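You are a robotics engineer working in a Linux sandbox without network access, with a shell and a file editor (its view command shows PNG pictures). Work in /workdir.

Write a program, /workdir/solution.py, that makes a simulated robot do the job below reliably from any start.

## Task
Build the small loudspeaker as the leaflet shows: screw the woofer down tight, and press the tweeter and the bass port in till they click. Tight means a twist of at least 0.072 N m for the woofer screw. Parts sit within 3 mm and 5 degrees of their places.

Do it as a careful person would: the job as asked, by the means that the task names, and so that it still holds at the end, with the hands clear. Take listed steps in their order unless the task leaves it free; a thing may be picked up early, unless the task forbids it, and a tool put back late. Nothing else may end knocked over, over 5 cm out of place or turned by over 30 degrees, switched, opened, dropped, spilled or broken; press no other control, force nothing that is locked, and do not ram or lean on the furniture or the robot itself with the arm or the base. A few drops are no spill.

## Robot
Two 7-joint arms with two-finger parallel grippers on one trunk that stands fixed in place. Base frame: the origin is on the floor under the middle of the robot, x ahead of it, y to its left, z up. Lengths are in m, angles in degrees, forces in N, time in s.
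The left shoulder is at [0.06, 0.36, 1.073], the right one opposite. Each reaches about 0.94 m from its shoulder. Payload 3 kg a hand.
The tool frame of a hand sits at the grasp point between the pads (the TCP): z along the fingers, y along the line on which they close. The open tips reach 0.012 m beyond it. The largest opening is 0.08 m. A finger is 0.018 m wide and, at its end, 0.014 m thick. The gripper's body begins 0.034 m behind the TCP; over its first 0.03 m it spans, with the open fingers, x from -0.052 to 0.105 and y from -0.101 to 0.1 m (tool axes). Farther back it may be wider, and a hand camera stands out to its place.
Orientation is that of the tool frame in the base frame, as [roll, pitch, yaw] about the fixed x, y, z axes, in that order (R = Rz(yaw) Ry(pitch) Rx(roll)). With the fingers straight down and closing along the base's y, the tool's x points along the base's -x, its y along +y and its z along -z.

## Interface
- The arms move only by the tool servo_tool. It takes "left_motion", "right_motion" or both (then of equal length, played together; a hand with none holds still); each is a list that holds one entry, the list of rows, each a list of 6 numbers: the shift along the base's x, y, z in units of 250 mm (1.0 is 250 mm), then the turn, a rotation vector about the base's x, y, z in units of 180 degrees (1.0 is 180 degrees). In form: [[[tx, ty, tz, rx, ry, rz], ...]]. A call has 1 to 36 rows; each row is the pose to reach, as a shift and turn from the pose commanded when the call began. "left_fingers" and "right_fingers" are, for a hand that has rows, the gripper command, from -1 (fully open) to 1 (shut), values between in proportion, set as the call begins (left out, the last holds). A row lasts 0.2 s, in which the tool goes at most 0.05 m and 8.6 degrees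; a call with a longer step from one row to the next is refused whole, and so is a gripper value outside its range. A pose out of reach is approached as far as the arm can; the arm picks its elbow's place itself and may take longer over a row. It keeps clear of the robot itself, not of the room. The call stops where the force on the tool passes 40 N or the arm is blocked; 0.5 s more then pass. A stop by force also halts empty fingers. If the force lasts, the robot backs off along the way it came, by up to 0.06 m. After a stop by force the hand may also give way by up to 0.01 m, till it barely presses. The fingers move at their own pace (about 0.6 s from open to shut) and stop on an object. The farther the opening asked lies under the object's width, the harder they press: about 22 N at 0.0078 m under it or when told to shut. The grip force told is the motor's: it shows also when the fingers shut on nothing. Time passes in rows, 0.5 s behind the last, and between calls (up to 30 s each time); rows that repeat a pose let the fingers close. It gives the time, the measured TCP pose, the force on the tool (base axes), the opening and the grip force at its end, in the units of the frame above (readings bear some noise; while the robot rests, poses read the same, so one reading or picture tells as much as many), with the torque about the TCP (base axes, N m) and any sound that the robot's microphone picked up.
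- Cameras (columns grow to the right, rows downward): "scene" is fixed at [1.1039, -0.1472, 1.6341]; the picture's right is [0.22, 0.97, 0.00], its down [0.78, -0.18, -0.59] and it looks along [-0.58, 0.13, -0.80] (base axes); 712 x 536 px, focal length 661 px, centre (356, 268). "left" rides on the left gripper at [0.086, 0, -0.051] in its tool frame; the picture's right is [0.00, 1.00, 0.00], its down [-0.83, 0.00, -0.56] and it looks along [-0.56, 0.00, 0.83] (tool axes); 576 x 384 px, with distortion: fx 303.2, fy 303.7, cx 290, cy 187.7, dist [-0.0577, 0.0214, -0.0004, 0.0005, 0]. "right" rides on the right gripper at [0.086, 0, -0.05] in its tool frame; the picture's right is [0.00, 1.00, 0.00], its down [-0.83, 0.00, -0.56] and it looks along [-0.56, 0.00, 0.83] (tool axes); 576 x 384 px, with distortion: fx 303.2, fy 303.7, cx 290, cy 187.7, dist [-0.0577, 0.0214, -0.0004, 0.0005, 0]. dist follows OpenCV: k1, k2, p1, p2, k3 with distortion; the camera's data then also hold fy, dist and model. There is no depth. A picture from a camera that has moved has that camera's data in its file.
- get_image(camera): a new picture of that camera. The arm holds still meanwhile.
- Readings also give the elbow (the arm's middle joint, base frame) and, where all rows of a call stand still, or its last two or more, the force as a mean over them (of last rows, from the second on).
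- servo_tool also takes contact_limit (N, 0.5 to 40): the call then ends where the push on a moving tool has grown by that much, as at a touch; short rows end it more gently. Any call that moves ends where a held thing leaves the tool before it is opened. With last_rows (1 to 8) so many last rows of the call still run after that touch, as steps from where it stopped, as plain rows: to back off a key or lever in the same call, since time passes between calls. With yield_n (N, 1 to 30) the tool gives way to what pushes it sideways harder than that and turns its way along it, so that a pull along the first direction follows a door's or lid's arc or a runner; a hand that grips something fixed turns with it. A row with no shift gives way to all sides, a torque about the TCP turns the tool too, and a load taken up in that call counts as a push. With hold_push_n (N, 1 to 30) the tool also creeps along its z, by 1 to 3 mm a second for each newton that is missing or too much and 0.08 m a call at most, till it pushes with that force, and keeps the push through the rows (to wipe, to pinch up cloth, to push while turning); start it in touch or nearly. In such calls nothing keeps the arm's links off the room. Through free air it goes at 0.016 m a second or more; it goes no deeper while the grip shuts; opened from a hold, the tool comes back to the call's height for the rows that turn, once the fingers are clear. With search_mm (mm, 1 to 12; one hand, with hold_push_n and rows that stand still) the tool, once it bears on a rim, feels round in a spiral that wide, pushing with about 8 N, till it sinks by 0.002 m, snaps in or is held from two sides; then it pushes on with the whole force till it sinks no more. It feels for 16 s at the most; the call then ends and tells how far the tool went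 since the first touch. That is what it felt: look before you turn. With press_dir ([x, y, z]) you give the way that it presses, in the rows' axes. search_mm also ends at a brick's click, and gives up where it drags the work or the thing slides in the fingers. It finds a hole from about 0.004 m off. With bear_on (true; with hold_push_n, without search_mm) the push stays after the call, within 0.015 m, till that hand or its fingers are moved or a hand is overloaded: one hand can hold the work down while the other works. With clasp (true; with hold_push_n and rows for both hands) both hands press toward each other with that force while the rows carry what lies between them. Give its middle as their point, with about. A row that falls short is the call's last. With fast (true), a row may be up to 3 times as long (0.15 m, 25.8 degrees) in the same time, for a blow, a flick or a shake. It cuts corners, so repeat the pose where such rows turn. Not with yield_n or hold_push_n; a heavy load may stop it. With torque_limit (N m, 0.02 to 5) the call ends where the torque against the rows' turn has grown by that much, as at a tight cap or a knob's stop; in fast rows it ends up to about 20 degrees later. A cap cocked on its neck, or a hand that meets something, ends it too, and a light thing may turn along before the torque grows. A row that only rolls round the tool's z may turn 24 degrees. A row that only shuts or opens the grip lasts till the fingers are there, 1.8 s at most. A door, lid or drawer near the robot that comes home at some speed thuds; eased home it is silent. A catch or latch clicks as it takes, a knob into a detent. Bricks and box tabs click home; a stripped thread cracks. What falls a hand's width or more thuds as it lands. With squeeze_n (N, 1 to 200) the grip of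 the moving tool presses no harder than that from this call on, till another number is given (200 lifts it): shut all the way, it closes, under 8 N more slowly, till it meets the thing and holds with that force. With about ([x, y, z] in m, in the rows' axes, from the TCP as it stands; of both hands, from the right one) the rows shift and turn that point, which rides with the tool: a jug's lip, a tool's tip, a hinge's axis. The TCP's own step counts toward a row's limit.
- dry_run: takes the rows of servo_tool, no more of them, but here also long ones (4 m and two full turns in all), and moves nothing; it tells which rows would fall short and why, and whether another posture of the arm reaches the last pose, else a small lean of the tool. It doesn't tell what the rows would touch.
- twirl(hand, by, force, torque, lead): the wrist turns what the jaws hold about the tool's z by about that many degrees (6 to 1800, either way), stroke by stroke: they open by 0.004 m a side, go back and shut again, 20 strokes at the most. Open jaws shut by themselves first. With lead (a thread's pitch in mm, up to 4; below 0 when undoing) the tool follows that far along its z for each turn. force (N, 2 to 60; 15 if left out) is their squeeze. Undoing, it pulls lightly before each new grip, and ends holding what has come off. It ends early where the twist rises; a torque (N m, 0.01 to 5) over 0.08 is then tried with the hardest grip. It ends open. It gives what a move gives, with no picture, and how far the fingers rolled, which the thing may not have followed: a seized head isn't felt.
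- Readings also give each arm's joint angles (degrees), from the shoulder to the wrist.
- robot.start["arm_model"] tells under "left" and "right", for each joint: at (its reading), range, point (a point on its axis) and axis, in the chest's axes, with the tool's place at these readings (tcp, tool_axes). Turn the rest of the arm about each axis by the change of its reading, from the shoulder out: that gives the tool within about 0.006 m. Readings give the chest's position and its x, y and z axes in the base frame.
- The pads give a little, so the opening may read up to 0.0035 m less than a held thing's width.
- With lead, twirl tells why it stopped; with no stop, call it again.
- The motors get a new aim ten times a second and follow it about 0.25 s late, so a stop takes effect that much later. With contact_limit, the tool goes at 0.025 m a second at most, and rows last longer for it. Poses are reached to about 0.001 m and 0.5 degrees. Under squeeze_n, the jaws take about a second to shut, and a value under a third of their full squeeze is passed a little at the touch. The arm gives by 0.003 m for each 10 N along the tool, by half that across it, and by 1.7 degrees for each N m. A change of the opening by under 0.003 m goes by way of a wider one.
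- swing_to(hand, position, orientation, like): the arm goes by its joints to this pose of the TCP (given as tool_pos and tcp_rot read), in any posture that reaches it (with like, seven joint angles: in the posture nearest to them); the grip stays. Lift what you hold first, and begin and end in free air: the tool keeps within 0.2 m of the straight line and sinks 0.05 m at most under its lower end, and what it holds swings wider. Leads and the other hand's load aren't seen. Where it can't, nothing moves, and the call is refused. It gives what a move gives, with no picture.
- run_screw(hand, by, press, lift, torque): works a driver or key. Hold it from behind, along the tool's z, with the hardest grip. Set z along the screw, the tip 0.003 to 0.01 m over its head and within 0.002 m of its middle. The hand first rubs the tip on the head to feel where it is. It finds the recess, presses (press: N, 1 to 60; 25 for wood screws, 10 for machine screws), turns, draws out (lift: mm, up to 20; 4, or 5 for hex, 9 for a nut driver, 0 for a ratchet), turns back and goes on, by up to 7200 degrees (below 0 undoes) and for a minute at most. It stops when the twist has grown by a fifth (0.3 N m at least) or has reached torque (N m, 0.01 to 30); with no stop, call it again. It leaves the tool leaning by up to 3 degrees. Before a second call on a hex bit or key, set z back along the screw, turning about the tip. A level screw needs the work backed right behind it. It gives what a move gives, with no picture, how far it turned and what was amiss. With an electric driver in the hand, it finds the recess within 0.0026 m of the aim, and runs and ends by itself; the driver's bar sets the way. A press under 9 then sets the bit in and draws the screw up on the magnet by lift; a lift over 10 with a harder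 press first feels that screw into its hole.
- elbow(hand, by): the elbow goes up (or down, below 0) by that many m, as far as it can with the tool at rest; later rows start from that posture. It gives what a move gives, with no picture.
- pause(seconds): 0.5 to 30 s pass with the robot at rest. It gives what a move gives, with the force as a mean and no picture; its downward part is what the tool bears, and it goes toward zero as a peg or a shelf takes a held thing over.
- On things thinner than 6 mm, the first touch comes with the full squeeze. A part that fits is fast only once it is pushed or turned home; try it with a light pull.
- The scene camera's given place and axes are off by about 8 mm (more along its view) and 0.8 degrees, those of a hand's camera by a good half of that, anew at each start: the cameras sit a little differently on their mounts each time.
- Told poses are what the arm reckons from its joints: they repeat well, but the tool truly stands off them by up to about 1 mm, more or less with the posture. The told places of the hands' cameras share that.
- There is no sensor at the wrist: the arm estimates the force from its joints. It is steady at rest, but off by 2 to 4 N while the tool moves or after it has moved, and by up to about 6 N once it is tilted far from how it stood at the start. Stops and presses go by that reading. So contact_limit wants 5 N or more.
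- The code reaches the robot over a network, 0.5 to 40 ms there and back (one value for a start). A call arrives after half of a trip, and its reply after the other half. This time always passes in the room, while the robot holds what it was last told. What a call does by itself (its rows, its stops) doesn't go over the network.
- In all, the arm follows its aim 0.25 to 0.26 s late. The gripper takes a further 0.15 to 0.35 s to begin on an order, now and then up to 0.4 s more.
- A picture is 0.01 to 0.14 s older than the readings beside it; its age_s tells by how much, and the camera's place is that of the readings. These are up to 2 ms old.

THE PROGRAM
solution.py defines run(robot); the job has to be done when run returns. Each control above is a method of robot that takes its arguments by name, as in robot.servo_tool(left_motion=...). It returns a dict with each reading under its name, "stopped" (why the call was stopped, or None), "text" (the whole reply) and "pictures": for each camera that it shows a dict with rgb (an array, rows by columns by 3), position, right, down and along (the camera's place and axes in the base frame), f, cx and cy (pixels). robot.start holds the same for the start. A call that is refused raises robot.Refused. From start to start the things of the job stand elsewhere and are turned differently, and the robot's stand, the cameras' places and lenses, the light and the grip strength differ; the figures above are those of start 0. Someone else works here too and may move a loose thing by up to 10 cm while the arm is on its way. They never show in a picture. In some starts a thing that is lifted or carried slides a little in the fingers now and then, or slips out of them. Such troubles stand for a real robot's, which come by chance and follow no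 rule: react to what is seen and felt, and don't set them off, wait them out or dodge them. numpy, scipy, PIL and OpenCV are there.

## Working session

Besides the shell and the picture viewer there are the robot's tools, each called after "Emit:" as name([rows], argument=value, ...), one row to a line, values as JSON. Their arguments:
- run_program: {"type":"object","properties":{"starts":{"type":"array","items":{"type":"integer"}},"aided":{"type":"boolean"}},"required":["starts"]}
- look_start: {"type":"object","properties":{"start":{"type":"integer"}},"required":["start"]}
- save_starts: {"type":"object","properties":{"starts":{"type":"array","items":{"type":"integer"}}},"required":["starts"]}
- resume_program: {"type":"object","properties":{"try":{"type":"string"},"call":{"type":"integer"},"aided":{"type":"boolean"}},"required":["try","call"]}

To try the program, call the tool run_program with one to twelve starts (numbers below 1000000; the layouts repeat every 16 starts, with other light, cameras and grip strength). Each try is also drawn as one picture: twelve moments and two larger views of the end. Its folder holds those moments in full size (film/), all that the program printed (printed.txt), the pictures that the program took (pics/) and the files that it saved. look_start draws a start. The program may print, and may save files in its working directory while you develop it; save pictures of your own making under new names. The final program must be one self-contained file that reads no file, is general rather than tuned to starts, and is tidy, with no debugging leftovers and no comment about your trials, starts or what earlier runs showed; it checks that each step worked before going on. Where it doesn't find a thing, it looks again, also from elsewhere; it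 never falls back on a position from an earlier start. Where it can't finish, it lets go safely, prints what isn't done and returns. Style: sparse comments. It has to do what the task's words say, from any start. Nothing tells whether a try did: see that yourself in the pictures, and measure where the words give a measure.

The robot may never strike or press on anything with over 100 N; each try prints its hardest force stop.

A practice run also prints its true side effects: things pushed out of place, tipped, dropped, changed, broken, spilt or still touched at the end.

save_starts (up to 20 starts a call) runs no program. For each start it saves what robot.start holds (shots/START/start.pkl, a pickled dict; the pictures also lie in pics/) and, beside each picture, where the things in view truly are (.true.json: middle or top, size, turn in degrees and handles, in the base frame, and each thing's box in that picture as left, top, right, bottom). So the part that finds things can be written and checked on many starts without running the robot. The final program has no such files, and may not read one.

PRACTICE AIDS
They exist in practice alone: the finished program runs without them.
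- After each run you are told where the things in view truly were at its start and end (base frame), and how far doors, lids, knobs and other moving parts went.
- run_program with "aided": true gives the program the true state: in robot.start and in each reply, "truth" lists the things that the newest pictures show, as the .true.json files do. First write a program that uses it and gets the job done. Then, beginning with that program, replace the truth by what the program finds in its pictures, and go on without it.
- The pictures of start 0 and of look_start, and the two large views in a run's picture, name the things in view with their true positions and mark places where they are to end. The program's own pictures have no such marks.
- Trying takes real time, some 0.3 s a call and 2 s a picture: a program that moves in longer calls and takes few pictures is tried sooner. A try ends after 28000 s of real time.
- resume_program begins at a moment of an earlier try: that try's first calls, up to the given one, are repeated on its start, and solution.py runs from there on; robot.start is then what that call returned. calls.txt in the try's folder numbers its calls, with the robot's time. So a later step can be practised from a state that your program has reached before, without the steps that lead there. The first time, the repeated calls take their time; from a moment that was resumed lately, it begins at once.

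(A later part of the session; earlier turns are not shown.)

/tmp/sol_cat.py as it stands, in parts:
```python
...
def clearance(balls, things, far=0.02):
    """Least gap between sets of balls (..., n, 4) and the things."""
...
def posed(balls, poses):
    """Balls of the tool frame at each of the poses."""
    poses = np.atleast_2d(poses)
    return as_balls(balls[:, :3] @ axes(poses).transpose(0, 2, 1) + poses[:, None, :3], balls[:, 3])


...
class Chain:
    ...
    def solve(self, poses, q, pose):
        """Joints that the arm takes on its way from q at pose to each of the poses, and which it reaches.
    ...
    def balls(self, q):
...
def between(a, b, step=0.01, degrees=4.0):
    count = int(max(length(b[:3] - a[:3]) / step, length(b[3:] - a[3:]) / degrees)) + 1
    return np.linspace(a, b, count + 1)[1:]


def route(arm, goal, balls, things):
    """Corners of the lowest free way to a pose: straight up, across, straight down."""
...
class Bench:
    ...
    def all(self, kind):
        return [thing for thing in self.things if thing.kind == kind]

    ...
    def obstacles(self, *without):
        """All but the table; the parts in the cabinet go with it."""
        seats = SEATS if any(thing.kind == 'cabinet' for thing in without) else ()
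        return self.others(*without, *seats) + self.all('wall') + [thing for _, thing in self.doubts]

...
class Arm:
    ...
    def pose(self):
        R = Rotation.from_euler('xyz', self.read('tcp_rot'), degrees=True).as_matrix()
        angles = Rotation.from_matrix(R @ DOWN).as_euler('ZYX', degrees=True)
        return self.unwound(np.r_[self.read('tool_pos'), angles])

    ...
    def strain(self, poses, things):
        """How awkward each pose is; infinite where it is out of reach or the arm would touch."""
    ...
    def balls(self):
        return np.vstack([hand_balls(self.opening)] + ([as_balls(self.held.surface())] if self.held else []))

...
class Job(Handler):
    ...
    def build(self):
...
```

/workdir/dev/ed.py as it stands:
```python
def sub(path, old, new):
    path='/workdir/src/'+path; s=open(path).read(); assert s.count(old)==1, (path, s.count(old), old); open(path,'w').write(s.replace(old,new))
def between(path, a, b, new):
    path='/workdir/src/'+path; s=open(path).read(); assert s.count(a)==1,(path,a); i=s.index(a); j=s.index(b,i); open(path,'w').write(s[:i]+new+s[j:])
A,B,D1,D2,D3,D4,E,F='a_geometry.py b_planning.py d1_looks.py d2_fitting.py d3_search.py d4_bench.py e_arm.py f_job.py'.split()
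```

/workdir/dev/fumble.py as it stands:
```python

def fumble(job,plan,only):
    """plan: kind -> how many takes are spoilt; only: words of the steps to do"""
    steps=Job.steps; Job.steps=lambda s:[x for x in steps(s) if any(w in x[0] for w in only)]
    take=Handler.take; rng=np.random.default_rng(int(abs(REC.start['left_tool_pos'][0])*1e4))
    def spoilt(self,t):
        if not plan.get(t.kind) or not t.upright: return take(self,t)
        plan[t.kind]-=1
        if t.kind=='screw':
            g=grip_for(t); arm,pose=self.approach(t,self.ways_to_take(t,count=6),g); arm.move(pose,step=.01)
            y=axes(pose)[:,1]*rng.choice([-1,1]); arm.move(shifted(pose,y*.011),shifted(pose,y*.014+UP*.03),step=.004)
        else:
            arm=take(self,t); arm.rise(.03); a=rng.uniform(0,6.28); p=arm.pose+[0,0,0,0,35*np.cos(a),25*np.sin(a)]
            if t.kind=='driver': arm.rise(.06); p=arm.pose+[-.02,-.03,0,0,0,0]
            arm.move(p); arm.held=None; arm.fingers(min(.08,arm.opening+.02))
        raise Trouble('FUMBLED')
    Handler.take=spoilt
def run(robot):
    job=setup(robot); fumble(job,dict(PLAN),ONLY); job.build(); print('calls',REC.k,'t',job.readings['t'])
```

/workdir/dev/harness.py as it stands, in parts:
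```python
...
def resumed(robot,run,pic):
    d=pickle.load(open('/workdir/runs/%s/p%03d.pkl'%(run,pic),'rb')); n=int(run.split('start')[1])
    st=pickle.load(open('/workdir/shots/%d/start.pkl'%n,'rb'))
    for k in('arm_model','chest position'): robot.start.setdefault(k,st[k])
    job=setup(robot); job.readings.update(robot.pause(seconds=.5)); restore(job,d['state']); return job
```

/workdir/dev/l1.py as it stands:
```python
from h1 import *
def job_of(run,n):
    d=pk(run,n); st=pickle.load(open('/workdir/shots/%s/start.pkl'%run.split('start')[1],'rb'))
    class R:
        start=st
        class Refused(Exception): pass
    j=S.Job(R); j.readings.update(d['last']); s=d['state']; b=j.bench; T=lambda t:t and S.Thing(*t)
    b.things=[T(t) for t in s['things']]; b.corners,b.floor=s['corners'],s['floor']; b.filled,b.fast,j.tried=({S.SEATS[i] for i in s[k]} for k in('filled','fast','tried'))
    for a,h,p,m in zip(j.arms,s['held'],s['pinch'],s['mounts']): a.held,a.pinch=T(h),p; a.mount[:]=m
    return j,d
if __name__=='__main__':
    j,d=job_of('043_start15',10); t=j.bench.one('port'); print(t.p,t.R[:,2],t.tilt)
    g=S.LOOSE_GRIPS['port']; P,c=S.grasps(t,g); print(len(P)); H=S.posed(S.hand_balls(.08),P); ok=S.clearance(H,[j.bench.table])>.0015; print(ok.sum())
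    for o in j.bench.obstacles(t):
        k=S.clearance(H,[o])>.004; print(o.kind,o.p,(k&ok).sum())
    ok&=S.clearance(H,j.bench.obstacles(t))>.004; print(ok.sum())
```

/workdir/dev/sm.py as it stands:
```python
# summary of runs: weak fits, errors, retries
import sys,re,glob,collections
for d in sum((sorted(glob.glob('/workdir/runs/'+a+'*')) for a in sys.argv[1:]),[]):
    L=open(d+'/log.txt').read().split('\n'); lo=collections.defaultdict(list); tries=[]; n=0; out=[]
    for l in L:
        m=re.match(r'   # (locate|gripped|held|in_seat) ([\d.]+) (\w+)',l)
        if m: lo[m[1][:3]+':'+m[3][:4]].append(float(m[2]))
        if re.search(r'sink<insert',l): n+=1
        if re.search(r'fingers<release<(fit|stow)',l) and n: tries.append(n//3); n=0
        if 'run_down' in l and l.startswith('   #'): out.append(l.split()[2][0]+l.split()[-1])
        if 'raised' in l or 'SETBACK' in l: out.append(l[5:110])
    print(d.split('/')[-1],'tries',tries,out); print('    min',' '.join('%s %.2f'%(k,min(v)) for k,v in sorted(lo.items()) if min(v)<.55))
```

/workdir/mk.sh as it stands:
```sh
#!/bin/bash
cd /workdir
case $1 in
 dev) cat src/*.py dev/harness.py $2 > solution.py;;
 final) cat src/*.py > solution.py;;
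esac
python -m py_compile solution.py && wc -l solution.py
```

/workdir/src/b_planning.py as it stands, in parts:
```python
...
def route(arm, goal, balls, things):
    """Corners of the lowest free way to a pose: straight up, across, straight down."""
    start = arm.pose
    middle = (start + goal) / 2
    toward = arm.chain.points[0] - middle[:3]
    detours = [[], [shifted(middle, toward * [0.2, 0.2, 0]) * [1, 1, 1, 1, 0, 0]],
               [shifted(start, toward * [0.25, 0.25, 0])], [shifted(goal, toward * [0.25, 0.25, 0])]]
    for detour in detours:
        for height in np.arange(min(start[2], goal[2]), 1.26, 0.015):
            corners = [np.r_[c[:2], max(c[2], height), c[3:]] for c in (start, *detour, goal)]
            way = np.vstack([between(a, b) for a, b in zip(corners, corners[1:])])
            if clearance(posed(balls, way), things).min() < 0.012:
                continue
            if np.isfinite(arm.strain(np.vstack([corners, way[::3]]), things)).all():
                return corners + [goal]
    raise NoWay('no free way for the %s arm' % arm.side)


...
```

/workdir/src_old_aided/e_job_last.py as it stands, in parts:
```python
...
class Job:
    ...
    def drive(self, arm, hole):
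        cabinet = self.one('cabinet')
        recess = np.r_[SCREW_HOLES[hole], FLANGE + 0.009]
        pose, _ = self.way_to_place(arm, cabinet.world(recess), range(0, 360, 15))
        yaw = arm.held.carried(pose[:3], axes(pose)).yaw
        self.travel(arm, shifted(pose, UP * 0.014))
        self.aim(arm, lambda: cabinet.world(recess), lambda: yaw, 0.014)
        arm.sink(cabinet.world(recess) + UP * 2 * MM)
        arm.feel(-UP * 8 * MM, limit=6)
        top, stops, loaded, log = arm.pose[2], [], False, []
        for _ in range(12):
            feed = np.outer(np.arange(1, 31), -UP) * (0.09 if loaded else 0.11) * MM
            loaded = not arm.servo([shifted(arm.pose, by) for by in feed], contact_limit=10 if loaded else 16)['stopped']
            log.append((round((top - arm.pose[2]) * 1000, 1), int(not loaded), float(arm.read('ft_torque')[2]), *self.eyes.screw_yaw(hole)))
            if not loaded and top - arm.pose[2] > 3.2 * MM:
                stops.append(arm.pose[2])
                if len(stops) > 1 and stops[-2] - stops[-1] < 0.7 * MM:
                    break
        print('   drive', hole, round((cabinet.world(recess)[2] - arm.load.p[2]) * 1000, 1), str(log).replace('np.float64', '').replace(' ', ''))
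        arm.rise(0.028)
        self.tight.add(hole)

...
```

View /tmp/o.png

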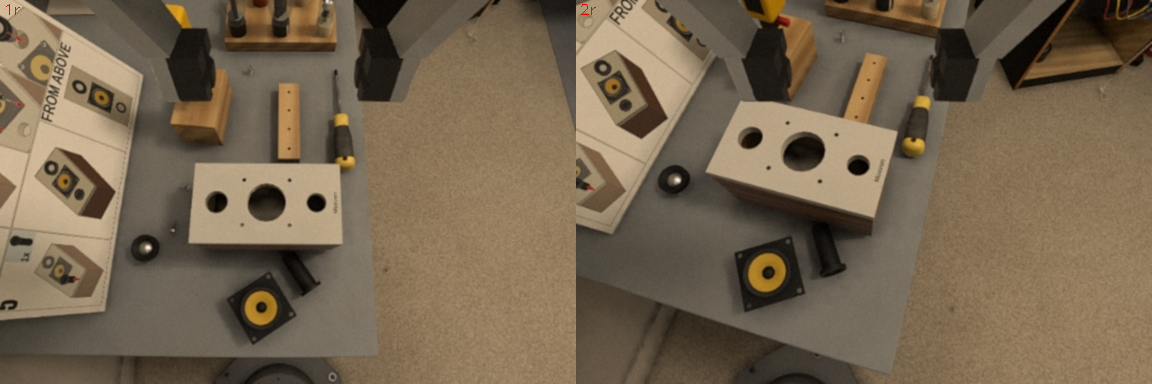

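```bash
cd /workdir/dev && cat > l2.py <<'E'
from l1 import *
j,d=job_of('043_start15',51); a=j.arms[1]; print(a.pose,np.degrees(a.joints))
T=j.bench.obstacles()+[j.bench.table]
print(a.strain(a.pose[None],T))
for h in (.9,1.0,1.1,1.2):
    c=[np.r_[a.pose[:2],h,a.pose[3:]],a.home]; way=S.between(*c)
    q,ok=a.chain.solve(way[::3],a.joints,a.pose)
    print(h,S.clearance(S.posed(a.balls(),way),T).min(),a.strain(way[::3],T),ok.all())
try: print(S.route(a,a.home,a.balls(),T))
except Exception as e: print(e)
print([(t.kind,t.p) for t in T])
E
python l2.py; grep "# map" ../runs/043_start15/log.txt | tail -1 | sed 's/np.float64//g' | cut -c1-700
```

```text
[ 0.5   0.22  0.81 80.4   5.    0.1 ] [ 39.8  18.5 -19.1 142.8  30.9  21.6  73. ]
[0.53]
0.9 0.02 [0.59 0.6  0.6  0.84 1.56 2.17  inf  inf  inf  inf  inf  inf  inf  inf] True
1.0 0.02 [1.19 1.81  inf  inf  inf  inf  inf  inf  inf  inf  inf] True
1.1 0.02 [inf inf inf inf inf inf inf inf] True
1.2 0.02 [inf inf inf inf inf inf inf] True
no free way for the left arm
[('cabinet', array([0.55, 0.  , 0.73])), ('leaflet', array([0.61, 0.25, 0.73])), ('stand', array([0.73, 0.12, 0.73])), ('driver', array([0.73, 0.12, 0.74])), ('block', array([ 0.72, -0.03,  0.73])), ('rack', array([ 0.94, -0.01,  0.73])), ('hand driver', array([ 0.63, -0.12,  0.75])), ('woofer', array([0.41, 0.01, 0.73])), ('port', array([ 0.49, -0.02,  0.74])), ('screw', array([ 0.52, -0.03,  0.82])), ('screw', array([0.58, 0.04, 0.82])), ('screw', array([0.52, 0.04, 0.82])), ('screw', array([ 0.58, -0.03,  0.82])), ('wall', array([0.  , 0.51, 0.73])), ('table', array([1.02, 0.  , 0.73]))]
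   # map [('cabinet', [551.0, 5.0]), ('leaflet', [612.0, 253.0]), ('stand', [733.0, 118.0]), ('driver', [733.0, 116.0]), ('block', [716.0, -27.0]), ('rack', [938.0, -12.0]), ('hand driver', [627.0, -122.0]), ('wall', [0.0, 510.0])] doubts [((0.88), 'woofer', [412.0, 14.0, 730.0], 0), ((0.8), 'port', [488.0, -24.0, 743.0], 85), ((0.78), 'tweeter', [497.0, 199.0, 730.0], 0)]
```

```bash
cd /workdir/dev && python - <<'E'
from ed import *
sub(B,"for height in np.arange(min(start[2], goal[2]), 1.26, 0.015):","for height in np.arange(min(start[2], goal[2], 1.25), 1.26, 0.015):")
E
cd /workdir; (cat dev/fumble.py; cat <<'E'
STOP_AFTER=3
def run(robot):
    job=resumed(robot,'039_start5',60); job.mapped=False; job.failures=1; job.build(); print('calls',REC.k,'t',job.readings['t'])
E
) > /tmp/t.py; ./mk.sh dev /tmp/t.py
```

```text
1985 solution.py
```

Emit:
resume_program(try="039_start5", call=324, aided=true)

```text
start 5: the program ran to its end; ended at 786 s after 99 calls; force stops 0; side effects: none; picture: runs/044_start5/film.png
truly, at the start (base frame, m): loudspeaker cabinet middle [0.555, 0.095, 0.78], turned 1.0 degrees; woofer middle [0.4, 0.014, 0.753], turned 36.0 degrees; woofer screw middle [0.789, 0.166, 0.74], turned 147.0 degrees; woofer screw middle [0.469, 0.103, 0.74], turned -138.0 degrees; woofer screw middle [0.664, 0.109, 0.74], turned 28.0 degrees; woofer screw middle [0.552, 0.251, 0.74], turned -162.0 degrees; tweeter middle [0.439, 0.205, 0.742], turned -2.0 degrees; bass port middle [0.418, 0.106, 0.762], turned -75.0 degrees; loudspeaker leaflet middle [0.577, 0.401, 0.863], turned 5.0 degrees; electric cross screwdriver middle [0.689, 0.186, 0.889], turned -16.0 degrees; way bar (green end pushed in: it drives in; red: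 o middle [0.688, 0.182, 0.838], slid to 0.005 (shut -0.005, open 0.005); cross screwdriver middle [0.737, -0.004, 0.745], turned 6.0 degrees; electric cross screwdriver shaft middle [0.689, 0.187, 0.785], turned to -0.0 degrees (shut 0.0, open 360.0); yellow screwdriver block middle [0.69, 0.187, 0.765], turned -16.0 degrees; driver valve middle [0.899, 0.008, 0.786], turned -115.0 degrees; woofer screw block middle [0.715, 0.073, 0.742], turned 0.0 degrees
truly, at the end (base frame, m): loudspeaker cabinet middle [0.556, 0.093, 0.78], turned 1.0 degrees; woofer middle [0.556, 0.093, 0.819], turned 1.0 degrees; woofer screw middle [0.588, 0.062, 0.827], turned 95.0 degrees; woofer screw middle [0.526, 0.062, 0.827], turned 144.0 degrees; woofer screw middle [0.525, 0.124, 0.827], turned 128.0 degrees; woofer screw middle [0.587, 0.124, 0.827], turned -110.0 degrees; tweeter middle [0.555, 0.16, 0.827], turned 28.0 degrees; bass port middle [0.557, 0.026, 0.803], turned -138.0 degrees
truly, parts that move: way bar (green end pushed in: it drives in; red: o slides from -5 (shut) to 5 (open) mm: 5 at the start, 5 to 5 on the way, 5 at the end; electric cross screwdriver shaft turns from 0 (shut) to 360 (open) degrees: -0 at the start, -10048.7 to -0 on the way, -10048.7 at the end
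The loudspeaker is built.
calls 98 t 786.1
```

```bash
cd /workdir && grep -v "view_about\|close_views" runs/044_start5/log.txt | sed 's/np.float64//g; s/<follow_route//; s/<fetch<fit//' | cut -c1-170 | grep -v "fingers<\|park\|sink<" | sed -n '3,60p'
```

```text
24 t670.9 r move<travel<approach<grasp<lay_out [0.4306, 0.0515, 0.7842] [179.9, 0.1, -154.3] w0.0798 F[-0.7, 1.0, 0.9] q[29, 32, 17, 124, -20, 26, 36] 
25 pic 10 right grasp<lay_out
   # locate 0.57 port err [-0.5  1.  -0.6] yaw -70.3 tilt 85.0/85
26 t672.8 r feel<grasp<lay_out [0.4303, 0.053, 0.7587] [179.9, 0.0, -154.3] w0.0798 F[0.6, 1.4, 1.7] q[31, 35, 15, 123, -22, 24, 38] 
27 t674.4 r feel<grasp<lay_out [0.4288, 0.0538, 0.754] [179.9, 0.0, -154.4] w0.0798 F[1.5, 0.5, 0.1] q[31, 36, 15, 123, -22, 24, 38] 
30 t686.7 r move<travel<put_down<lay_out [0.4288, 0.0531, 0.8278] [-179.8, -0.3, -154.4] w0.0244 F[1.3, 0.4, -0.5] q[27, 26, 20, 126, -17, 31, 34] 
31 t692.5 r move<travel<put_down<lay_out [0.414, 0.175, 0.8295] [179.6, 0.1, 6.7] w0.0244 F[0.8, 0.5, 0.2] q[16, 47, 45, 103, -44, 49, -104] 
32 t694.4 r move<travel<put_down<lay_out [0.4119, 0.1879, 0.7686] [-179.8, 0.1, 25.5] w0.0244 F[0.9, 0.7, 1.7] q[18, 56, 44, 98, -51, 47, -119] 
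33 t696.5 r feel<put_down<lay_out [0.4128, 0.1886, 0.7535] [-179.8, 0.1, 26.0] w0.0244 F[-0.1, 0.7, 1.7] q[19, 58, 42, 97, -52, 46, -119] 
35 t699.7 r rise<release<put_down<lay_out [0.4121, 0.1883, 0.783] [-179.8, 0.1, 25.9] w0.0354 F[0.3, 1.6, -0.6] q[18, 55, 44, 99, -50, 48, -120] 
36 pic 11 right put_down<lay_out
   # locate 0.61 port err [-1.2  0.5 -0.9] yaw -61.5 tilt 84.9/85
41 t716.0 l move<travel<approach<grasp<take [0.3681, 0.1639, 0.7963] [179.7, -49.8, 26.2] w0.0502 F[-1.3, -2.2, -0.6] q[25, 15, 22, 156, -100, 53, -14] 
42 t716.9 l move<travel<approach<grasp<take [0.3681, 0.1653, 0.782] [-179.8, -50.3, 25.7] w0.0502 F[-0.3, -2.4, -0.6] q[25, 19, 21, 155, -102, 55, -12] 
43 pic 12 left grasp<take
   # locate 0.78 port err [ 0.1 -1.5 -0.9] yaw -61.4 tilt 84.9/85
44 t718.8 l feel<grasp<take [0.3697, 0.1624, 0.7576] [-179.8, -50.3, 25.7] w0.0502 F[-1.3, -1.6, 1.0] q[26, 24, 20, 152, -105, 57, -9] 
45 t719.7 l feel<grasp<take [0.3697, 0.1624, 0.7514] [-179.8, -50.2, 25.7] w0.0502 F[0.4, -2.0, 1.3] q[26, 26, 20, 152, -105, 57, -8] 
48 pic 13 left take
   # gripped 0.57 port err [-0.3 -1.5 -0.6] yaw -55.2 tilt 84.0/85 hand [-154.3   50.3   -0.2]
   # place (0, (30.000000000000025), (0.01))
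49 t725.7 l move<travel<aim<insert<fit [0.3692, 0.1627, 0.931] [-179.9, -50.3, 25.7] w0.0342 F[0.9, -2.0, -0.5] q[26, -17, 22, 165, -76, 43, -43] 
50 t731.4 l move<travel<aim<insert<fit [0.5195, 0.0504, 0.9314] [178.7, 18.2, 173.2] w0.0342 F[-0.3, -1.3, -0.4] q[28, 8, 6, 136, -27, 22, 51] 
51 t733.5 l move<travel<aim<insert<fit [0.5528, 0.0241, 0.9112] [178.2, 33.5, -152.3] w0.0342 F[0.1, -1.8, 0.1] q[42, 19, -2, 122, -52, 40, 109] 
52 pic 14 left aim<insert<fit
   # locate 0.57 cabinet err [ 0.8 -1.8 -0. ] yaw -0.3 tilt 0.0/0
   # held 0.73 port err [ 0.5 -1.6  0.4] yaw -11.3 tilt 2.0/1
53 t734.3 l move<aim<insert<fit [0.5549, 0.0238, 0.9116] [176.8, 31.7, -153.0] w0.0342 F[1.1, -1.4, -0.3] q[41, 19, -2, 121, -49, 41, 106] 
57 t738.5 l feel<insert<fit [0.5543, 0.0228, 0.8973] [176.8, 31.7, -153.0] w0.0342 F[-0.2, -0.7, 1.2] q[41, 21, -2, 120, -50, 40, 107] ['touch']
58 t739.8 l feel<insert<fit [0.5543, 0.0228, 0.8973] [176.8, 31.8, -153.0] w0.0342 F[-0.4, -1.4, 1.1] q[41, 21, -2, 120, -50, 40, 107] ['touch']
59 t740.5 l rise<insert<fit [0.5542, 0.0229, 0.9112] [176.8, 31.7, -153.0] w0.0342 F[0.8, -0.9, -0.7] q[41, 19, -2, 121, -49, 41, 106] 
60 t741.4 l move<travel<aim<insert<fit [0.5541, 0.0244, 0.9115] [176.6, 32.1, -153.1] w0.0342 F[0.4, -0.7, 0.4] q[41, 19, -2, 121, -50, 41, 106] 
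61 pic 15 left aim<insert<fit
   # locate 0.57 cabinet err [ 0.8 -1.3 -0. ] yaw -0.3 tilt 0.0/0
   # held 0.77 port err [ 0.  -2.   0.5] yaw -11.2 tilt 0.8/2
62 t742.2 l move<aim<insert<fit [0.5546, 0.0232, 0.9115] [177.6, 31.8, -152.6] w0.0342 F[0.5, -1.3, -0.1] q[41, 19, -2, 121, -50, 40, 106] 
66 t746.5 l feel<insert<fit [0.5536, 0.0251, 0.897] [177.6, 31.7, -152.6] w0.0342 F[-0.3, -0.4, 2.2] q[41, 20, -2, 121, -51, 39, 108] ['touch']
67 t748.0 l feel<insert<fit [0.5536, 0.0252, 0.897] [177.6, 31.8, -152.6] w0.0342 F[-0.4, -1.4, 1.5] q[41, 20, -2, 121, -51, 39, 108] ['touch']
68 t748.8 l rise<insert<fit [0.5535, 0.0251, 0.912] [177.2, 31.5, -152.9] w0.0342 F[-0.4, -1.5, 0.8] q[41, 19, -2, 121, -49, 40, 106] 
69 t749.5 l move<travel<aim<insert<fit [0.5547, 0.025, 0.9104] [177.2, 31.5, -152.8] w0.0342 F[-0.5, -0.9, 0.5] q[41, 19, -2, 121, -49, 40, 106] 
70 pic 16 left aim<insert<fit
   # locate 0.55 cabinet err [ 0.8 -2.  -0. ] yaw -0.3 tilt 0.0/0
   # held 0.75 port err [ 0.1 -2.4  0.8] yaw -11.1 tilt 0.2/3
71 t750.3 l move<aim<insert<fit [0.5551, 0.0235, 0.9115] [177.2, 31.5, -152.8] w0.0342 F[0.4, -0.9, 0.6] q[41, 19, -2, 121, -49, 40, 106] 
75 t754.4 l feel<insert<fit [0.5556, 0.0223, 0.8976] [177.2, 31.5, -152.8] w0.0342 F[0.7, -1.0, 1.6] q[41, 21, -2, 120, -50, 39, 107] ['touch']
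76 t755.8 l feel<insert<fit [0.5556, 0.0222, 0.8976] [177.2, 31.5, -152.8] w0.0342 F[0.4, -1.5, 1.6] q[41, 21, -2, 120, -50, 40, 107] ['touch']
77 t756.5 l rise<insert<fit [0.5559, 0.0229, 0.9107] [177.2, 31.5, -152.8] w0.0342 F[0.8, -1.1, 0.1] q[41, 19, -2, 121, -49, 40, 106] 
78 t757.2 l move<travel<aim<insert<fit [0.5549, 0.0234, 0.9108] [177.5, 31.1, -152.7] w0.0342 F[0.4, -0.8, 0.6] q[40, 19, -2, 121, -49, 40, 105] 
79 pic 17 left aim<insert<fit
   # locate 0.55 cabinet err [ 0.8 -1.8 -0. ] yaw -0.2 tilt 0.0/0
   # held 0.77 port err [-0.9 -2.3  0.3] yaw -11.2 tilt 0.2/3
80 t758.0 l move<aim<insert<fit [0.5555, 0.0245, 0.9106] [177.5, 31.1, -152.7] w0.0342 F[0.1, -0.5, 0.4] q[40, 19, -2, 121, -49, 40, 105] 
84 t762.4 l feel<insert<fit [0.5568, 0.0246, 0.8911] [177.1, 30.9, -153.3] w0.0342 F[0.6, 0.0, 1.0] q[40, 22, -2, 120, -50, 38, 106] 
85 t765.9 l feel<insert<fit [0.556, 0.0244, 0.8491] [177.1, 30.8, -153.3] w0.0342 F[-2.7, -3.3, 2.6] q[41, 27, -3, 120, -53, 35, 111] 
87 t768.9 l rise<release<fit [0.5563, 0.0242, 0.8776] [177.1, 30.8, -153.3] w0.0452 F[0.8, -1.4, 0.6] q[41, 23, -2, 120, -51, 37, 108] 
88 pic 18 left fit
   # locate 0.52 cabinet err [ 0.1 -1.9  0. ] yaw -0.7 tilt 0.0/0
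   # in_seat 0.81 port err [-0.5 -2.1 -0.4] yaw -41.6 tilt 0.4/0 off [0.2 0.2 0.1] 0.0
```

```bash
cd /workdir; (cat dev/fumble.py; echo "PLAN={'screw':3}; ONLY=['woofer','screws in']; STOP_AFTER=6") > /tmp/t.py; ./mk.sh dev /tmp/t.py
```

```text
1983 solution.py
```

Emit:
run_program(starts=[1,4,13], aided=true)

```text
start 1: the program ran to its end; ended at 951 s after 397 calls; force stops 0; side effects: nearfield screw is still touched; picture: runs/045_start1/film.png
truly, at the start (base frame, m): loudspeaker cabinet middle [0.555, -0.012, 0.78], turned 0.0 degrees; woofer middle [0.42, 0.03, 0.753], turned -175.0 degrees; woofer screw middle [0.341, -0.01, 0.74], turned -177.0 degrees; woofer screw middle [0.631, 0.127, 0.74], turned -6.0 degrees; woofer screw middle [0.843, -0.062, 0.74], turned 62.0 degrees; woofer screw middle [0.719, -0.137, 0.74], turned -67.0 degrees; tweeter middle [0.52, 0.165, 0.742], turned -166.0 degrees; bass port middle [0.384, -0.053, 0.762], turned -177.0 degrees; loudspeaker leaflet middle [0.633, 0.342, 0.863], turned 4.0 degrees; electric cross screwdriver middle [0.722, 0.127, 0.889], turned -9.0 degrees; way bar (green end pushed in: it drives in; red: o middle [0.721, 0.123, 0.838], slid to 0.005 (shut -0.005, open 0.005); electric cross screwdriver shaft middle [0.722, 0.128, 0.785], turned to -0.0 degrees (shut 0.0, open 360.0); yellow screwdriver block middle [0.722, 0.128, 0.765], turned -9.0 degrees; cross screwdriver middle [0.74, -0.1, 0.745], turned 0.0 degrees; woofer screw block middle [0.715, -0.027, 0.742], turned 0.0 degrees; driver valve middle [0.899, -0.092, 0.786], turned -115.0 degrees
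truly, at the end (base frame, m): loudspeaker cabinet middle [0.555, -0.012, 0.78], turned 0.0 degrees; woofer middle [0.555, -0.011, 0.819], turned -179.0 degrees; woofer screw middle [0.349, -0.014, 0.733], turned -114.0 degrees; woofer screw middle [0.483, -0.386, 1.186], turned 152.0 degrees; woofer screw middle [0.854, -0.055, 0.733], turned 169.0 degrees; woofer screw middle [0.727, -0.14, 0.733], turned -97.0 degrees; tweeter middle [0.52, 0.165, 0.742], turned -166.0 degrees; bass port middle [0.384, -0.053, 0.762], turned -177.0 degrees
truly, parts that move: way bar (green end pushed in: it drives in; red: o slides from -5 (shut) to 5 (open) mm: 5 at the start, 5 to 5 on the way, 5 at the end; electric cross screwdriver shaft turns from 0 (shut) to 360 (open) degrees: -0 at the start, -0 to -0 on the way, -0 at the end
  call 44 rise<travel<close_views<look_r ['right hand out of reach, approached as far as the arm can: row 26 (row 26: the arm is stre']
Setback: Trouble('FUMBLED') call 79 pic 25 ['fit', 'fetch', 'spoilt']
Setback: Trouble('FUMBLED') call 110 pic 36 ['fit', 'fetch', 'spoilt']
Setback: Trouble('FUMBLED') call 165 pic 53 ['fit', 'fetch', 'spoilt']
Setback: Trouble('the screw is not in its place') call 241 pic 74 ['fit']
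  call 287 rise<travel<close_views<look_r ['left hand out of reach, approached as far as the arm can: row 27 (row 27: the arm is stret']
Setback: NoWay('no way to set the screw down') call 290 pic 93 ['empty_hands', 'set_down']
Setback: NoWay('no way to set the screw down') call 341 pic 112 ['empty_hands', 'set_down']
Setback: NoWay('no way to set the screw down') call 391 pic 131 ['empty_hands', 'set_down']
Setback: NoWay('no way to set the screw down') call 391 pic 131 ['set_down']
Not done: put the screws in.
calls 397 t 951.1

start 4: the program crashed; ended at 825 s after 359 calls; force stops 0; side effects: nearfield screw is still touched; picture: runs/045_start4/film.png
truly, at the start (base frame, m): loudspeaker cabinet middle [0.555, -0.012, 0.78], turned 0.0 degrees; woofer middle [0.429, -0.017, 0.753], turned -84.0 degrees; woofer screw middle [0.447, 0.144, 0.74], turned 47.0 degrees; woofer screw middle [0.596, 0.128, 0.74], turned 179.0 degrees; woofer screw middle [0.545, -0.137, 0.74], turned -87.0 degrees; woofer screw middle [0.811, -0.063, 0.74], turned 147.0 degrees; tweeter middle [0.374, -0.115, 0.742], turned -115.0 degrees; bass port middle [0.396, 0.127, 0.762], turned -122.0 degrees; electric cross screwdriver middle [0.741, 0.073, 0.889], turned 23.0 degrees; loudspeaker leaflet middle [0.621, 0.322, 0.863], turned 14.0 degrees; way bar (green end pushed in: it drives in; red: o middle [0.743, 0.069, 0.838], slid to 0.005 (shut -0.005, open 0.005); electric cross screwdriver shaft middle [0.741, 0.074, 0.785], turned to -0.0 degrees (shut 0.0, open 360.0); yellow screwdriver block middle [0.741, 0.074, 0.765], turned 23.0 degrees; power valve middle [0.899, 0.068, 0.804], turned -75.0 degrees; woofer screw block middle [0.715, -0.027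, 0.742], turned 0.0 degrees; power valve middle [0.899, -0.012, 0.804], turned -130.0 degrees
truly, at the end (base frame, m): loudspeaker cabinet middle [0.555, -0.012, 0.78], turned 0.0 degrees; woofer middle [0.555, -0.012, 0.819], turned -90.0 degrees; woofer screw middle [0.436, 0.145, 0.733], turned 76.0 degrees; woofer screw middle [0.586, 0.019, 0.832], turned 154.0 degrees; woofer screw middle [0.554, -0.136, 0.733], turned -86.0 degrees; woofer screw middle [0.502, 0.004, 1.066], turned -49.0 degrees; tweeter middle [0.374, -0.115, 0.742], turned -115.0 degrees; bass port middle [0.396, 0.127, 0.762], turned -122.0 degrees; electric cross screwdriver middle [0.741, 0.073, 0.889], turned 23.0 degrees; way bar (green end pushed in: it drives in; red: o middle [0.743, 0.069, 0.838], slid to 0.005 (shut -0.005, open 0.005); yellow screwdriver block middle [0.741, 0.074, 0.765], turned 23.0 degrees; woofer screw block middle [0.715, -0.027, 0.742], turned 0.0 degrees; cross screwdriver middle [0.74, -0.1, 0.745], turned 0.0 degrees; loudspeaker leaflet middle [0.621, 0.322, 0.863], turned 14.0 degrees
truly, parts that move: way bar (green end pushed in: it drives in; red: o slides from -5 (shut) to 5 (open) mm: 5 at the start, 5 to 5 on the way, 5 at the end; electric cross screwdriver shaft turns from 0 (shut) to 360 (open) degrees: -0 at the start, -0 to -0 on the way, -0 at the end
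el<view_about<su ['right hand out of reach, approached as far as the arm can: row 2 (row 2: joint 7 at its en']
  call 343 rise<park<travel<view_about<su ['right hand out of reach, approached as far as the arm can: row 1 (row 1: joint 7 at its en']
  call 344 rise<park<travel<view_about<su ['right hand out of reach, approached as far as the arm can: row 1 (row 1: joint 7 at its en']
  call 345 rise<park<travel<view_about<su ['right hand out of reach, approached as far as the arm can: row 1 (row 1: joint 7 at its en']
  call 346 rise<park<travel<view_about<su ['right hand out of reach, approached as far as the arm can: row 1 (row 1: joint 7 at its en']
Traceback (most recent call last):
  File "solution.py", line 1982, in run
    job=setup(robot); fumble(job,dict(PLAN),ONLY); job.build(); print('calls',REC.k,'t',job.readings['t'])
                                                   ~~~~~~~~~^^
  File "solution.py", line 1871, in build
    self.mapped = self.attempt(self.advance)
                  ~~~~~~~~~~~~^^^^^^^^^^^^^^
  File "solution.py", line 1950, in attempt
    try: action(*a); return True
         ~~~~~~^^^^
  File "solution.py", line 1855, in advance
    self.look_round()
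    ~~~~~~~~~~~~~~~^^
  File "solution.py", line 1364, in look_round
    bench.map_large(views, self.held())
    ~~~~~~~~~~~~~~~^^^^^^^^^^^^^^^^^^^^
  File "solution.py", line 989, in map_large
    cabinet, before = self.find_cabinet(views), self.things
                      ~~~~~~~~~~~~~~~~~^^^^^^^
  File "solution.py", line 970, in find_cabinet
    share, cabinet = best(search('cabinet', views, [], TABLE, 1, 1, fits) or [(0, None)])
                          ~~~~~~^^^^^^^^^^^^^^^^^^^^^^^^^^^^^^^^^^^^^^^^^
  File "solution.py", line 887, in search
    for seed in seeds(kind, rest, views, masks, level, region, 2 + 3 * count)]
                ~~~~~^^^^^^^^^^^^^^^^^^^^^^^^^^^^^^^^^^^^^^^^^^^^^^^^^^^^^^^^
  File "solution.py", line 825, in seeds
    picture = overhead(views, masks, level + rest.height * MM)[0]
              ~~~~~~~~^^^^^^^^^^^^^^^^^^^^^^^^^^^^^^^^^^^^^^^^
  File "solution.py", line 783, in overhead
    tones = (total / count.clip(0.5))[count[..., 0] >= count.max() / 3]
                     ^^^^^^^^^^
AttributeError: 'int' object has no attribute 'clip'

start 13: the program ran to its end; ended at 765 s after 387 calls; force stops 0; side effects: none; picture: runs/045_start13/film.png
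truly, at the start (base frame, m): loudspeaker cabinet middle [0.554, 0.062, 0.78], turned 5.0 degrees; woofer middle [0.423, 0.268, 0.753], turned -90.0 degrees; woofer screw middle [0.349, 0.063, 0.74], turned 15.0 degrees; woofer screw middle [0.643, 0.216, 0.74], turned -87.0 degrees; woofer screw middle [0.453, 0.177, 0.74], turned 145.0 degrees; woofer screw middle [0.789, 0.109, 0.74], turned -176.0 degrees; tweeter middle [0.54, 0.252, 0.742], turned -108.0 degrees; bass port middle [0.433, 0.113, 0.762], turned 84.0 degrees; loudspeaker leaflet middle [0.57, 0.45, 0.863], turned -4.0 degrees; electric cross screwdriver middle [0.732, 0.188, 0.889], turned -21.0 degrees; way bar (green end pushed in: it drives in; red: o middle [0.731, 0.184, 0.838], slid to 0.005 (shut -0.005, open 0.005); electric cross screwdriver shaft middle [0.732, 0.189, 0.785], turned to -0.0 degrees (shut 0.0, open 360.0); cross screwdriver middle [0.755, -0.001, 0.745], turned 14.0 degrees; yellow screwdriver block middle [0.733, 0.189, 0.765], turned -21.0 degrees; woofer screw block middle [0.715, 0.073, 0.742], turned 0.0 degrees
truly, at the end (base frame, m): loudspeaker cabinet middle [0.554, 0.062, 0.78], turned 5.0 degrees; woofer middle [0.554, 0.062, 0.819], turned -85.0 degrees; woofer screw middle [0.526, 0.028, 0.832], turned 166.0 degrees; woofer screw middle [0.521, 0.09, 0.832], turned -57.0 degrees; woofer screw middle [0.588, 0.034, 0.832], turned -157.0 degrees; woofer screw middle [0.582, 0.095, 0.832], turned -4.0 degrees; tweeter middle [0.54, 0.252, 0.742], turned -108.0 degrees; bass port middle [0.433, 0.113, 0.762], turned 84.0 degrees
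truly, parts that move: way bar (green end pushed in: it drives in; red: o slides from -5 (shut) to 5 (open) mm: 5 at the start, 5 to 5 on the way, 5 at the end; electric cross screwdriver shaft turns from 0 (shut) to 360 (open) degrees: -0 at the start, -0 to -0 on the way, -0 at the end
Setback: Trouble('FUMBLED') call 91 pic 29 ['fit', 'fetch', 'spoilt']
Setback: Trouble('FUMBLED') call 121 pic 40 ['fit', 'fetch', 'spoilt']
Setback: Trouble('FUMBLED') call 172 pic 57 ['fit', 'fetch', 'spoilt']
The loudspeaker is built.
calls 387 t 764.5
```

```bash
cd /workdir && cat > dev/lg.sh <<'E'
#!/bin/bash
# lg.sh run from to [extra grep -v pattern]: compact log between calls
awk -v a=$2 -v b=$3 '{ if ($1 ~ /^[0-9]+$/) k=$1; if (k>=a && k<=b) print }' /workdir/runs/$1/log.txt | grep -v "view_about\|close_views\|sink<\|# search\|# map" | grep -v "${4:-NOTHING}" | sed 's/np.float64//g; s/<follow_route//; s/<fetch<fit//; s/<spoilt//; s/ t[0-9.]* / /; s/ F\[[^]]*\]//; s/<travel//; s/<insert<fit//; s/, /,/g' | cut -c1-${W:-150}
E
chmod +x dev/lg.sh; dev/lg.sh 045_start1 196 245 "fingers<\|park"
```

```text
212 r move<approach<grasp<take [0.7866,-0.0294,0.9174] [-179.8,14.8,160.4] w0.0187 q[23,51,5,67,-18,54,55] 
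213 r move<approach<grasp<take [0.5944,0.0182,0.919] [174.8,-1.6,-48.5] w0.0187 q[2,38,41,96,-29,62,-78] 
214 r move<approach<grasp<take [0.6299,0.1285,0.7832] [164.1,-5.0,29.9] w0.0187 q[21,66,36,68,-58,63,-139] 
215 pic 71 right grasp<take
   # locate 0.39 screw err [0.2 0.4 0. ] yaw 6.0 tilt 0.0/0
216 r feel<grasp<take [0.6296,0.1288,0.7588] [164.1,-5.0,29.9] w0.0187 q[22,68,35,67,-58,62,-139] 
217 r feel<grasp<take [0.6299,0.1287,0.7538] [164.1,-5.0,29.9] w0.0187 q[22,69,35,66,-58,62,-139] 
   # place (0,(-8.000000000000108),(0.004))
220 r move<aim [0.6306,0.128,0.9186] [164.1,-4.9,29.9] w0.0078 q[18,54,41,71,-52,72,-143] 
221 r move<aim [0.5842,0.0203,0.8707] [164.0,-5.2,21.8] w0.0078 q[3,41,42,102,-53,59,-130] 
222 pic 72 right aim
   # locate 0.73 cabinet err [ 0.2 -0.2  0. ] yaw -0.0 tilt 0.0/0
   # held 0.40 screw err [-0.3  0.   0.2] yaw 3.9 tilt 0.9/5
223 r move<aim [0.586,0.0203,0.871] [163.5,-4.5,21.9] w0.0078 q[4,42,42,101,-53,60,-130] 
227 r feel [0.5862,0.0204,0.8535] [163.5,-4.5,21.9] w0.0078 q[4,43,41,100,-54,59,-129] ['touch']
228 r feel [0.5861,0.0205,0.8535] [163.5,-4.5,21.9] w0.0078 q[4,43,41,100,-54,59,-129] ['touch']
229 r rise [0.5861,0.0203,0.8698] [163.5,-4.5,21.9] w0.0078 q[4,42,42,101,-53,60,-130] 
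230 r move<aim [0.5858,0.0204,0.8709] [163.1,-4.8,21.9] w0.0078 q[4,41,42,101,-53,60,-130] 
231 pic 73 right aim
   # locate 0.73 cabinet err [ 0.2 -0.2  0. ] yaw -0.0 tilt 0.0/0
   # held 0.39 screw err [-0.5 -0.5 -0.2] yaw 3.7 tilt 2.9/5
232 r move<aim [0.5862,0.0198,0.8702] [166.0,-4.4,22.2] w0.0078 q[2,42,43,102,-52,58,-132] 
236 r feel [0.5861,0.0187,0.85] [166.1,-4.3,22.2] w0.0078 q[3,43,42,101,-53,56,-131] 
238 r rise<release<fit [0.5864,0.0188,0.8806] [166.0,-4.3,22.2] w0.0187 q[2,40,43,102,-50,58,-132] 
239 pic 74 right fit
   # locate 0.76 cabinet err [-0.1  0.3  0. ] yaw 0.0 tilt 0.0/0
   # in_seat 0.12 screw err [  0.9  -1.7 -32.9] yaw 11.0 tilt 0.1/10 off [-0.   0.   1.1] 0.0
   # SETBACK Trouble('the screw is not in its place') 
```

```bash
cd /workdir && grep -n "SETBACK" runs/045_start4/log.txt | cut -c1-120; grep -m1 "joint 7" runs/045_start4/log.txt | cut -c1-60; k=$(grep -m1 "joint 7" runs/045_start4/log.txt | cut -d' ' -f1); W=200 dev/lg.sh 045_start4 $((k-16)) $((k+1)) "fingers<"; python dev/sm.py 045_start13
```

```text
93:   # SETBACK Trouble('FUMBLED') 
134:   # SETBACK Trouble('FUMBLED') 
196:   # SETBACK Trouble('FUMBLED') 
260:   # SETBACK Trouble('the screw is not where it was seen') 
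398:   # SETBACK Refused('row 1 steps farther than a row can; nothing moved') Traceback (most recent call last):
342 t816.0 r rise<park<travel<view_about<survey<look_round [
326 r feel<grasp<take [0.3933,-0.0226,0.7513] [-180.0,-24.8,176.7] w0.0187 q[20,34,19,127,9,40,34] 
327 r feel<grasp<take [0.393,-0.0238,0.7448] [-180.0,-24.8,176.7] w0.0187 q[20,34,19,127,9,39,34] 
   # place (1,(-95.99999999999996),(0.004))
330 r move<aim [0.3924,-0.0238,0.8807] [180.0,-24.8,176.6] w0.0077 q[17,15,23,129,13,55,34] 
331 r move<aim [0.4693,0.006,0.8795] [180.0,22.0,-29.1] w0.0077 q[-10,30,48,121,-3,48,-112] 
332 r move<aim [0.5242,0.0281,0.8694] [-179.2,56.0,84.5] w0.0077 q[29,63,38,63,-54,119,-199] 
333 pic 100 right aim
   # locate 0.43 cabinet err [-0.1  0.2 -0. ] yaw 0.5 tilt 0.0/0
   # held 0.43 screw err [ 0.3  0.4 -0.3] yaw -73.4 tilt 0.6/2
334 r move<aim [0.5233,0.0266,0.8687] [-179.2,55.8,56.7] w0.0077 q[36,80,33,25,-40,135,-189] ['right hand out of reach,approached as far as the arm can: row 5 (row 5: the arm is stretched; short by 0.
   # SETBACK Refused('row 1 steps farther than a row can; nothing moved') Traceback (most recent call last):
  File "solution.py",line 1950,in attempt
    try: action(*a); return True
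         ~~~~~~^^^^
  File "solution.py",line 1860,in advance
    action()
    ~~~~~~^^
  File "solution.py",line 1832,in <lambda>
    (empty,'put the screws in',lambda: self.fit(empty)),
                                         ~~~~~~~~^^^^^^^
  File "solution.py",line 1706,in fit
    self.insert(arm,cabinet,seat.at(seat.mouth - seat.foot[2]),yaw,seat.depth - (lift or -MM))
    ~~~~~~~~~~~^^^^^^^^^^^^^^^^^^^^^^^^^^^^^^^^^^^^^^^^^^^^^^^^^^^^^^^^^^^^^^^^^^^^^^^^^^^^^^^^^^^
  File "solution.py",line 1493,in insert
    self.aim(arm,base,mouth,yaw)
    ~~~~~~~~^^^^^^^^^^^^^^^^^^^^^^^
  File "solution.py",line 1481,in aim
    return arm.move(pose)
           ~~~~~~~~^^^^^^
  File "solution.py",line 1167,in move
    stopped = self.servo(rows[first:first + 26],opening)
  File "solution.py",line 1147,in servo
    reply = self.robot.servo_tool(**options)
  File "solution.py",line 1895,in call
    o=f(**kw); s.k+=1; s.truth=o.get('truth') or s.truth
           ~~~~~~~~~~~~^^
Refused: row 1 steps farther than a row can; nothing moved

045_start13 tries [1, 1, 1, 4, 5] ["SETBACK Trouble('FUMBLED') ", "SETBACK Trouble('FUMBLED') ", "SETBACK Trouble('FUMBLED') "]
    min hel:scre 0.24 in_:scre 0.46 loc:cabi 0.41 loc:scre 0.35
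```

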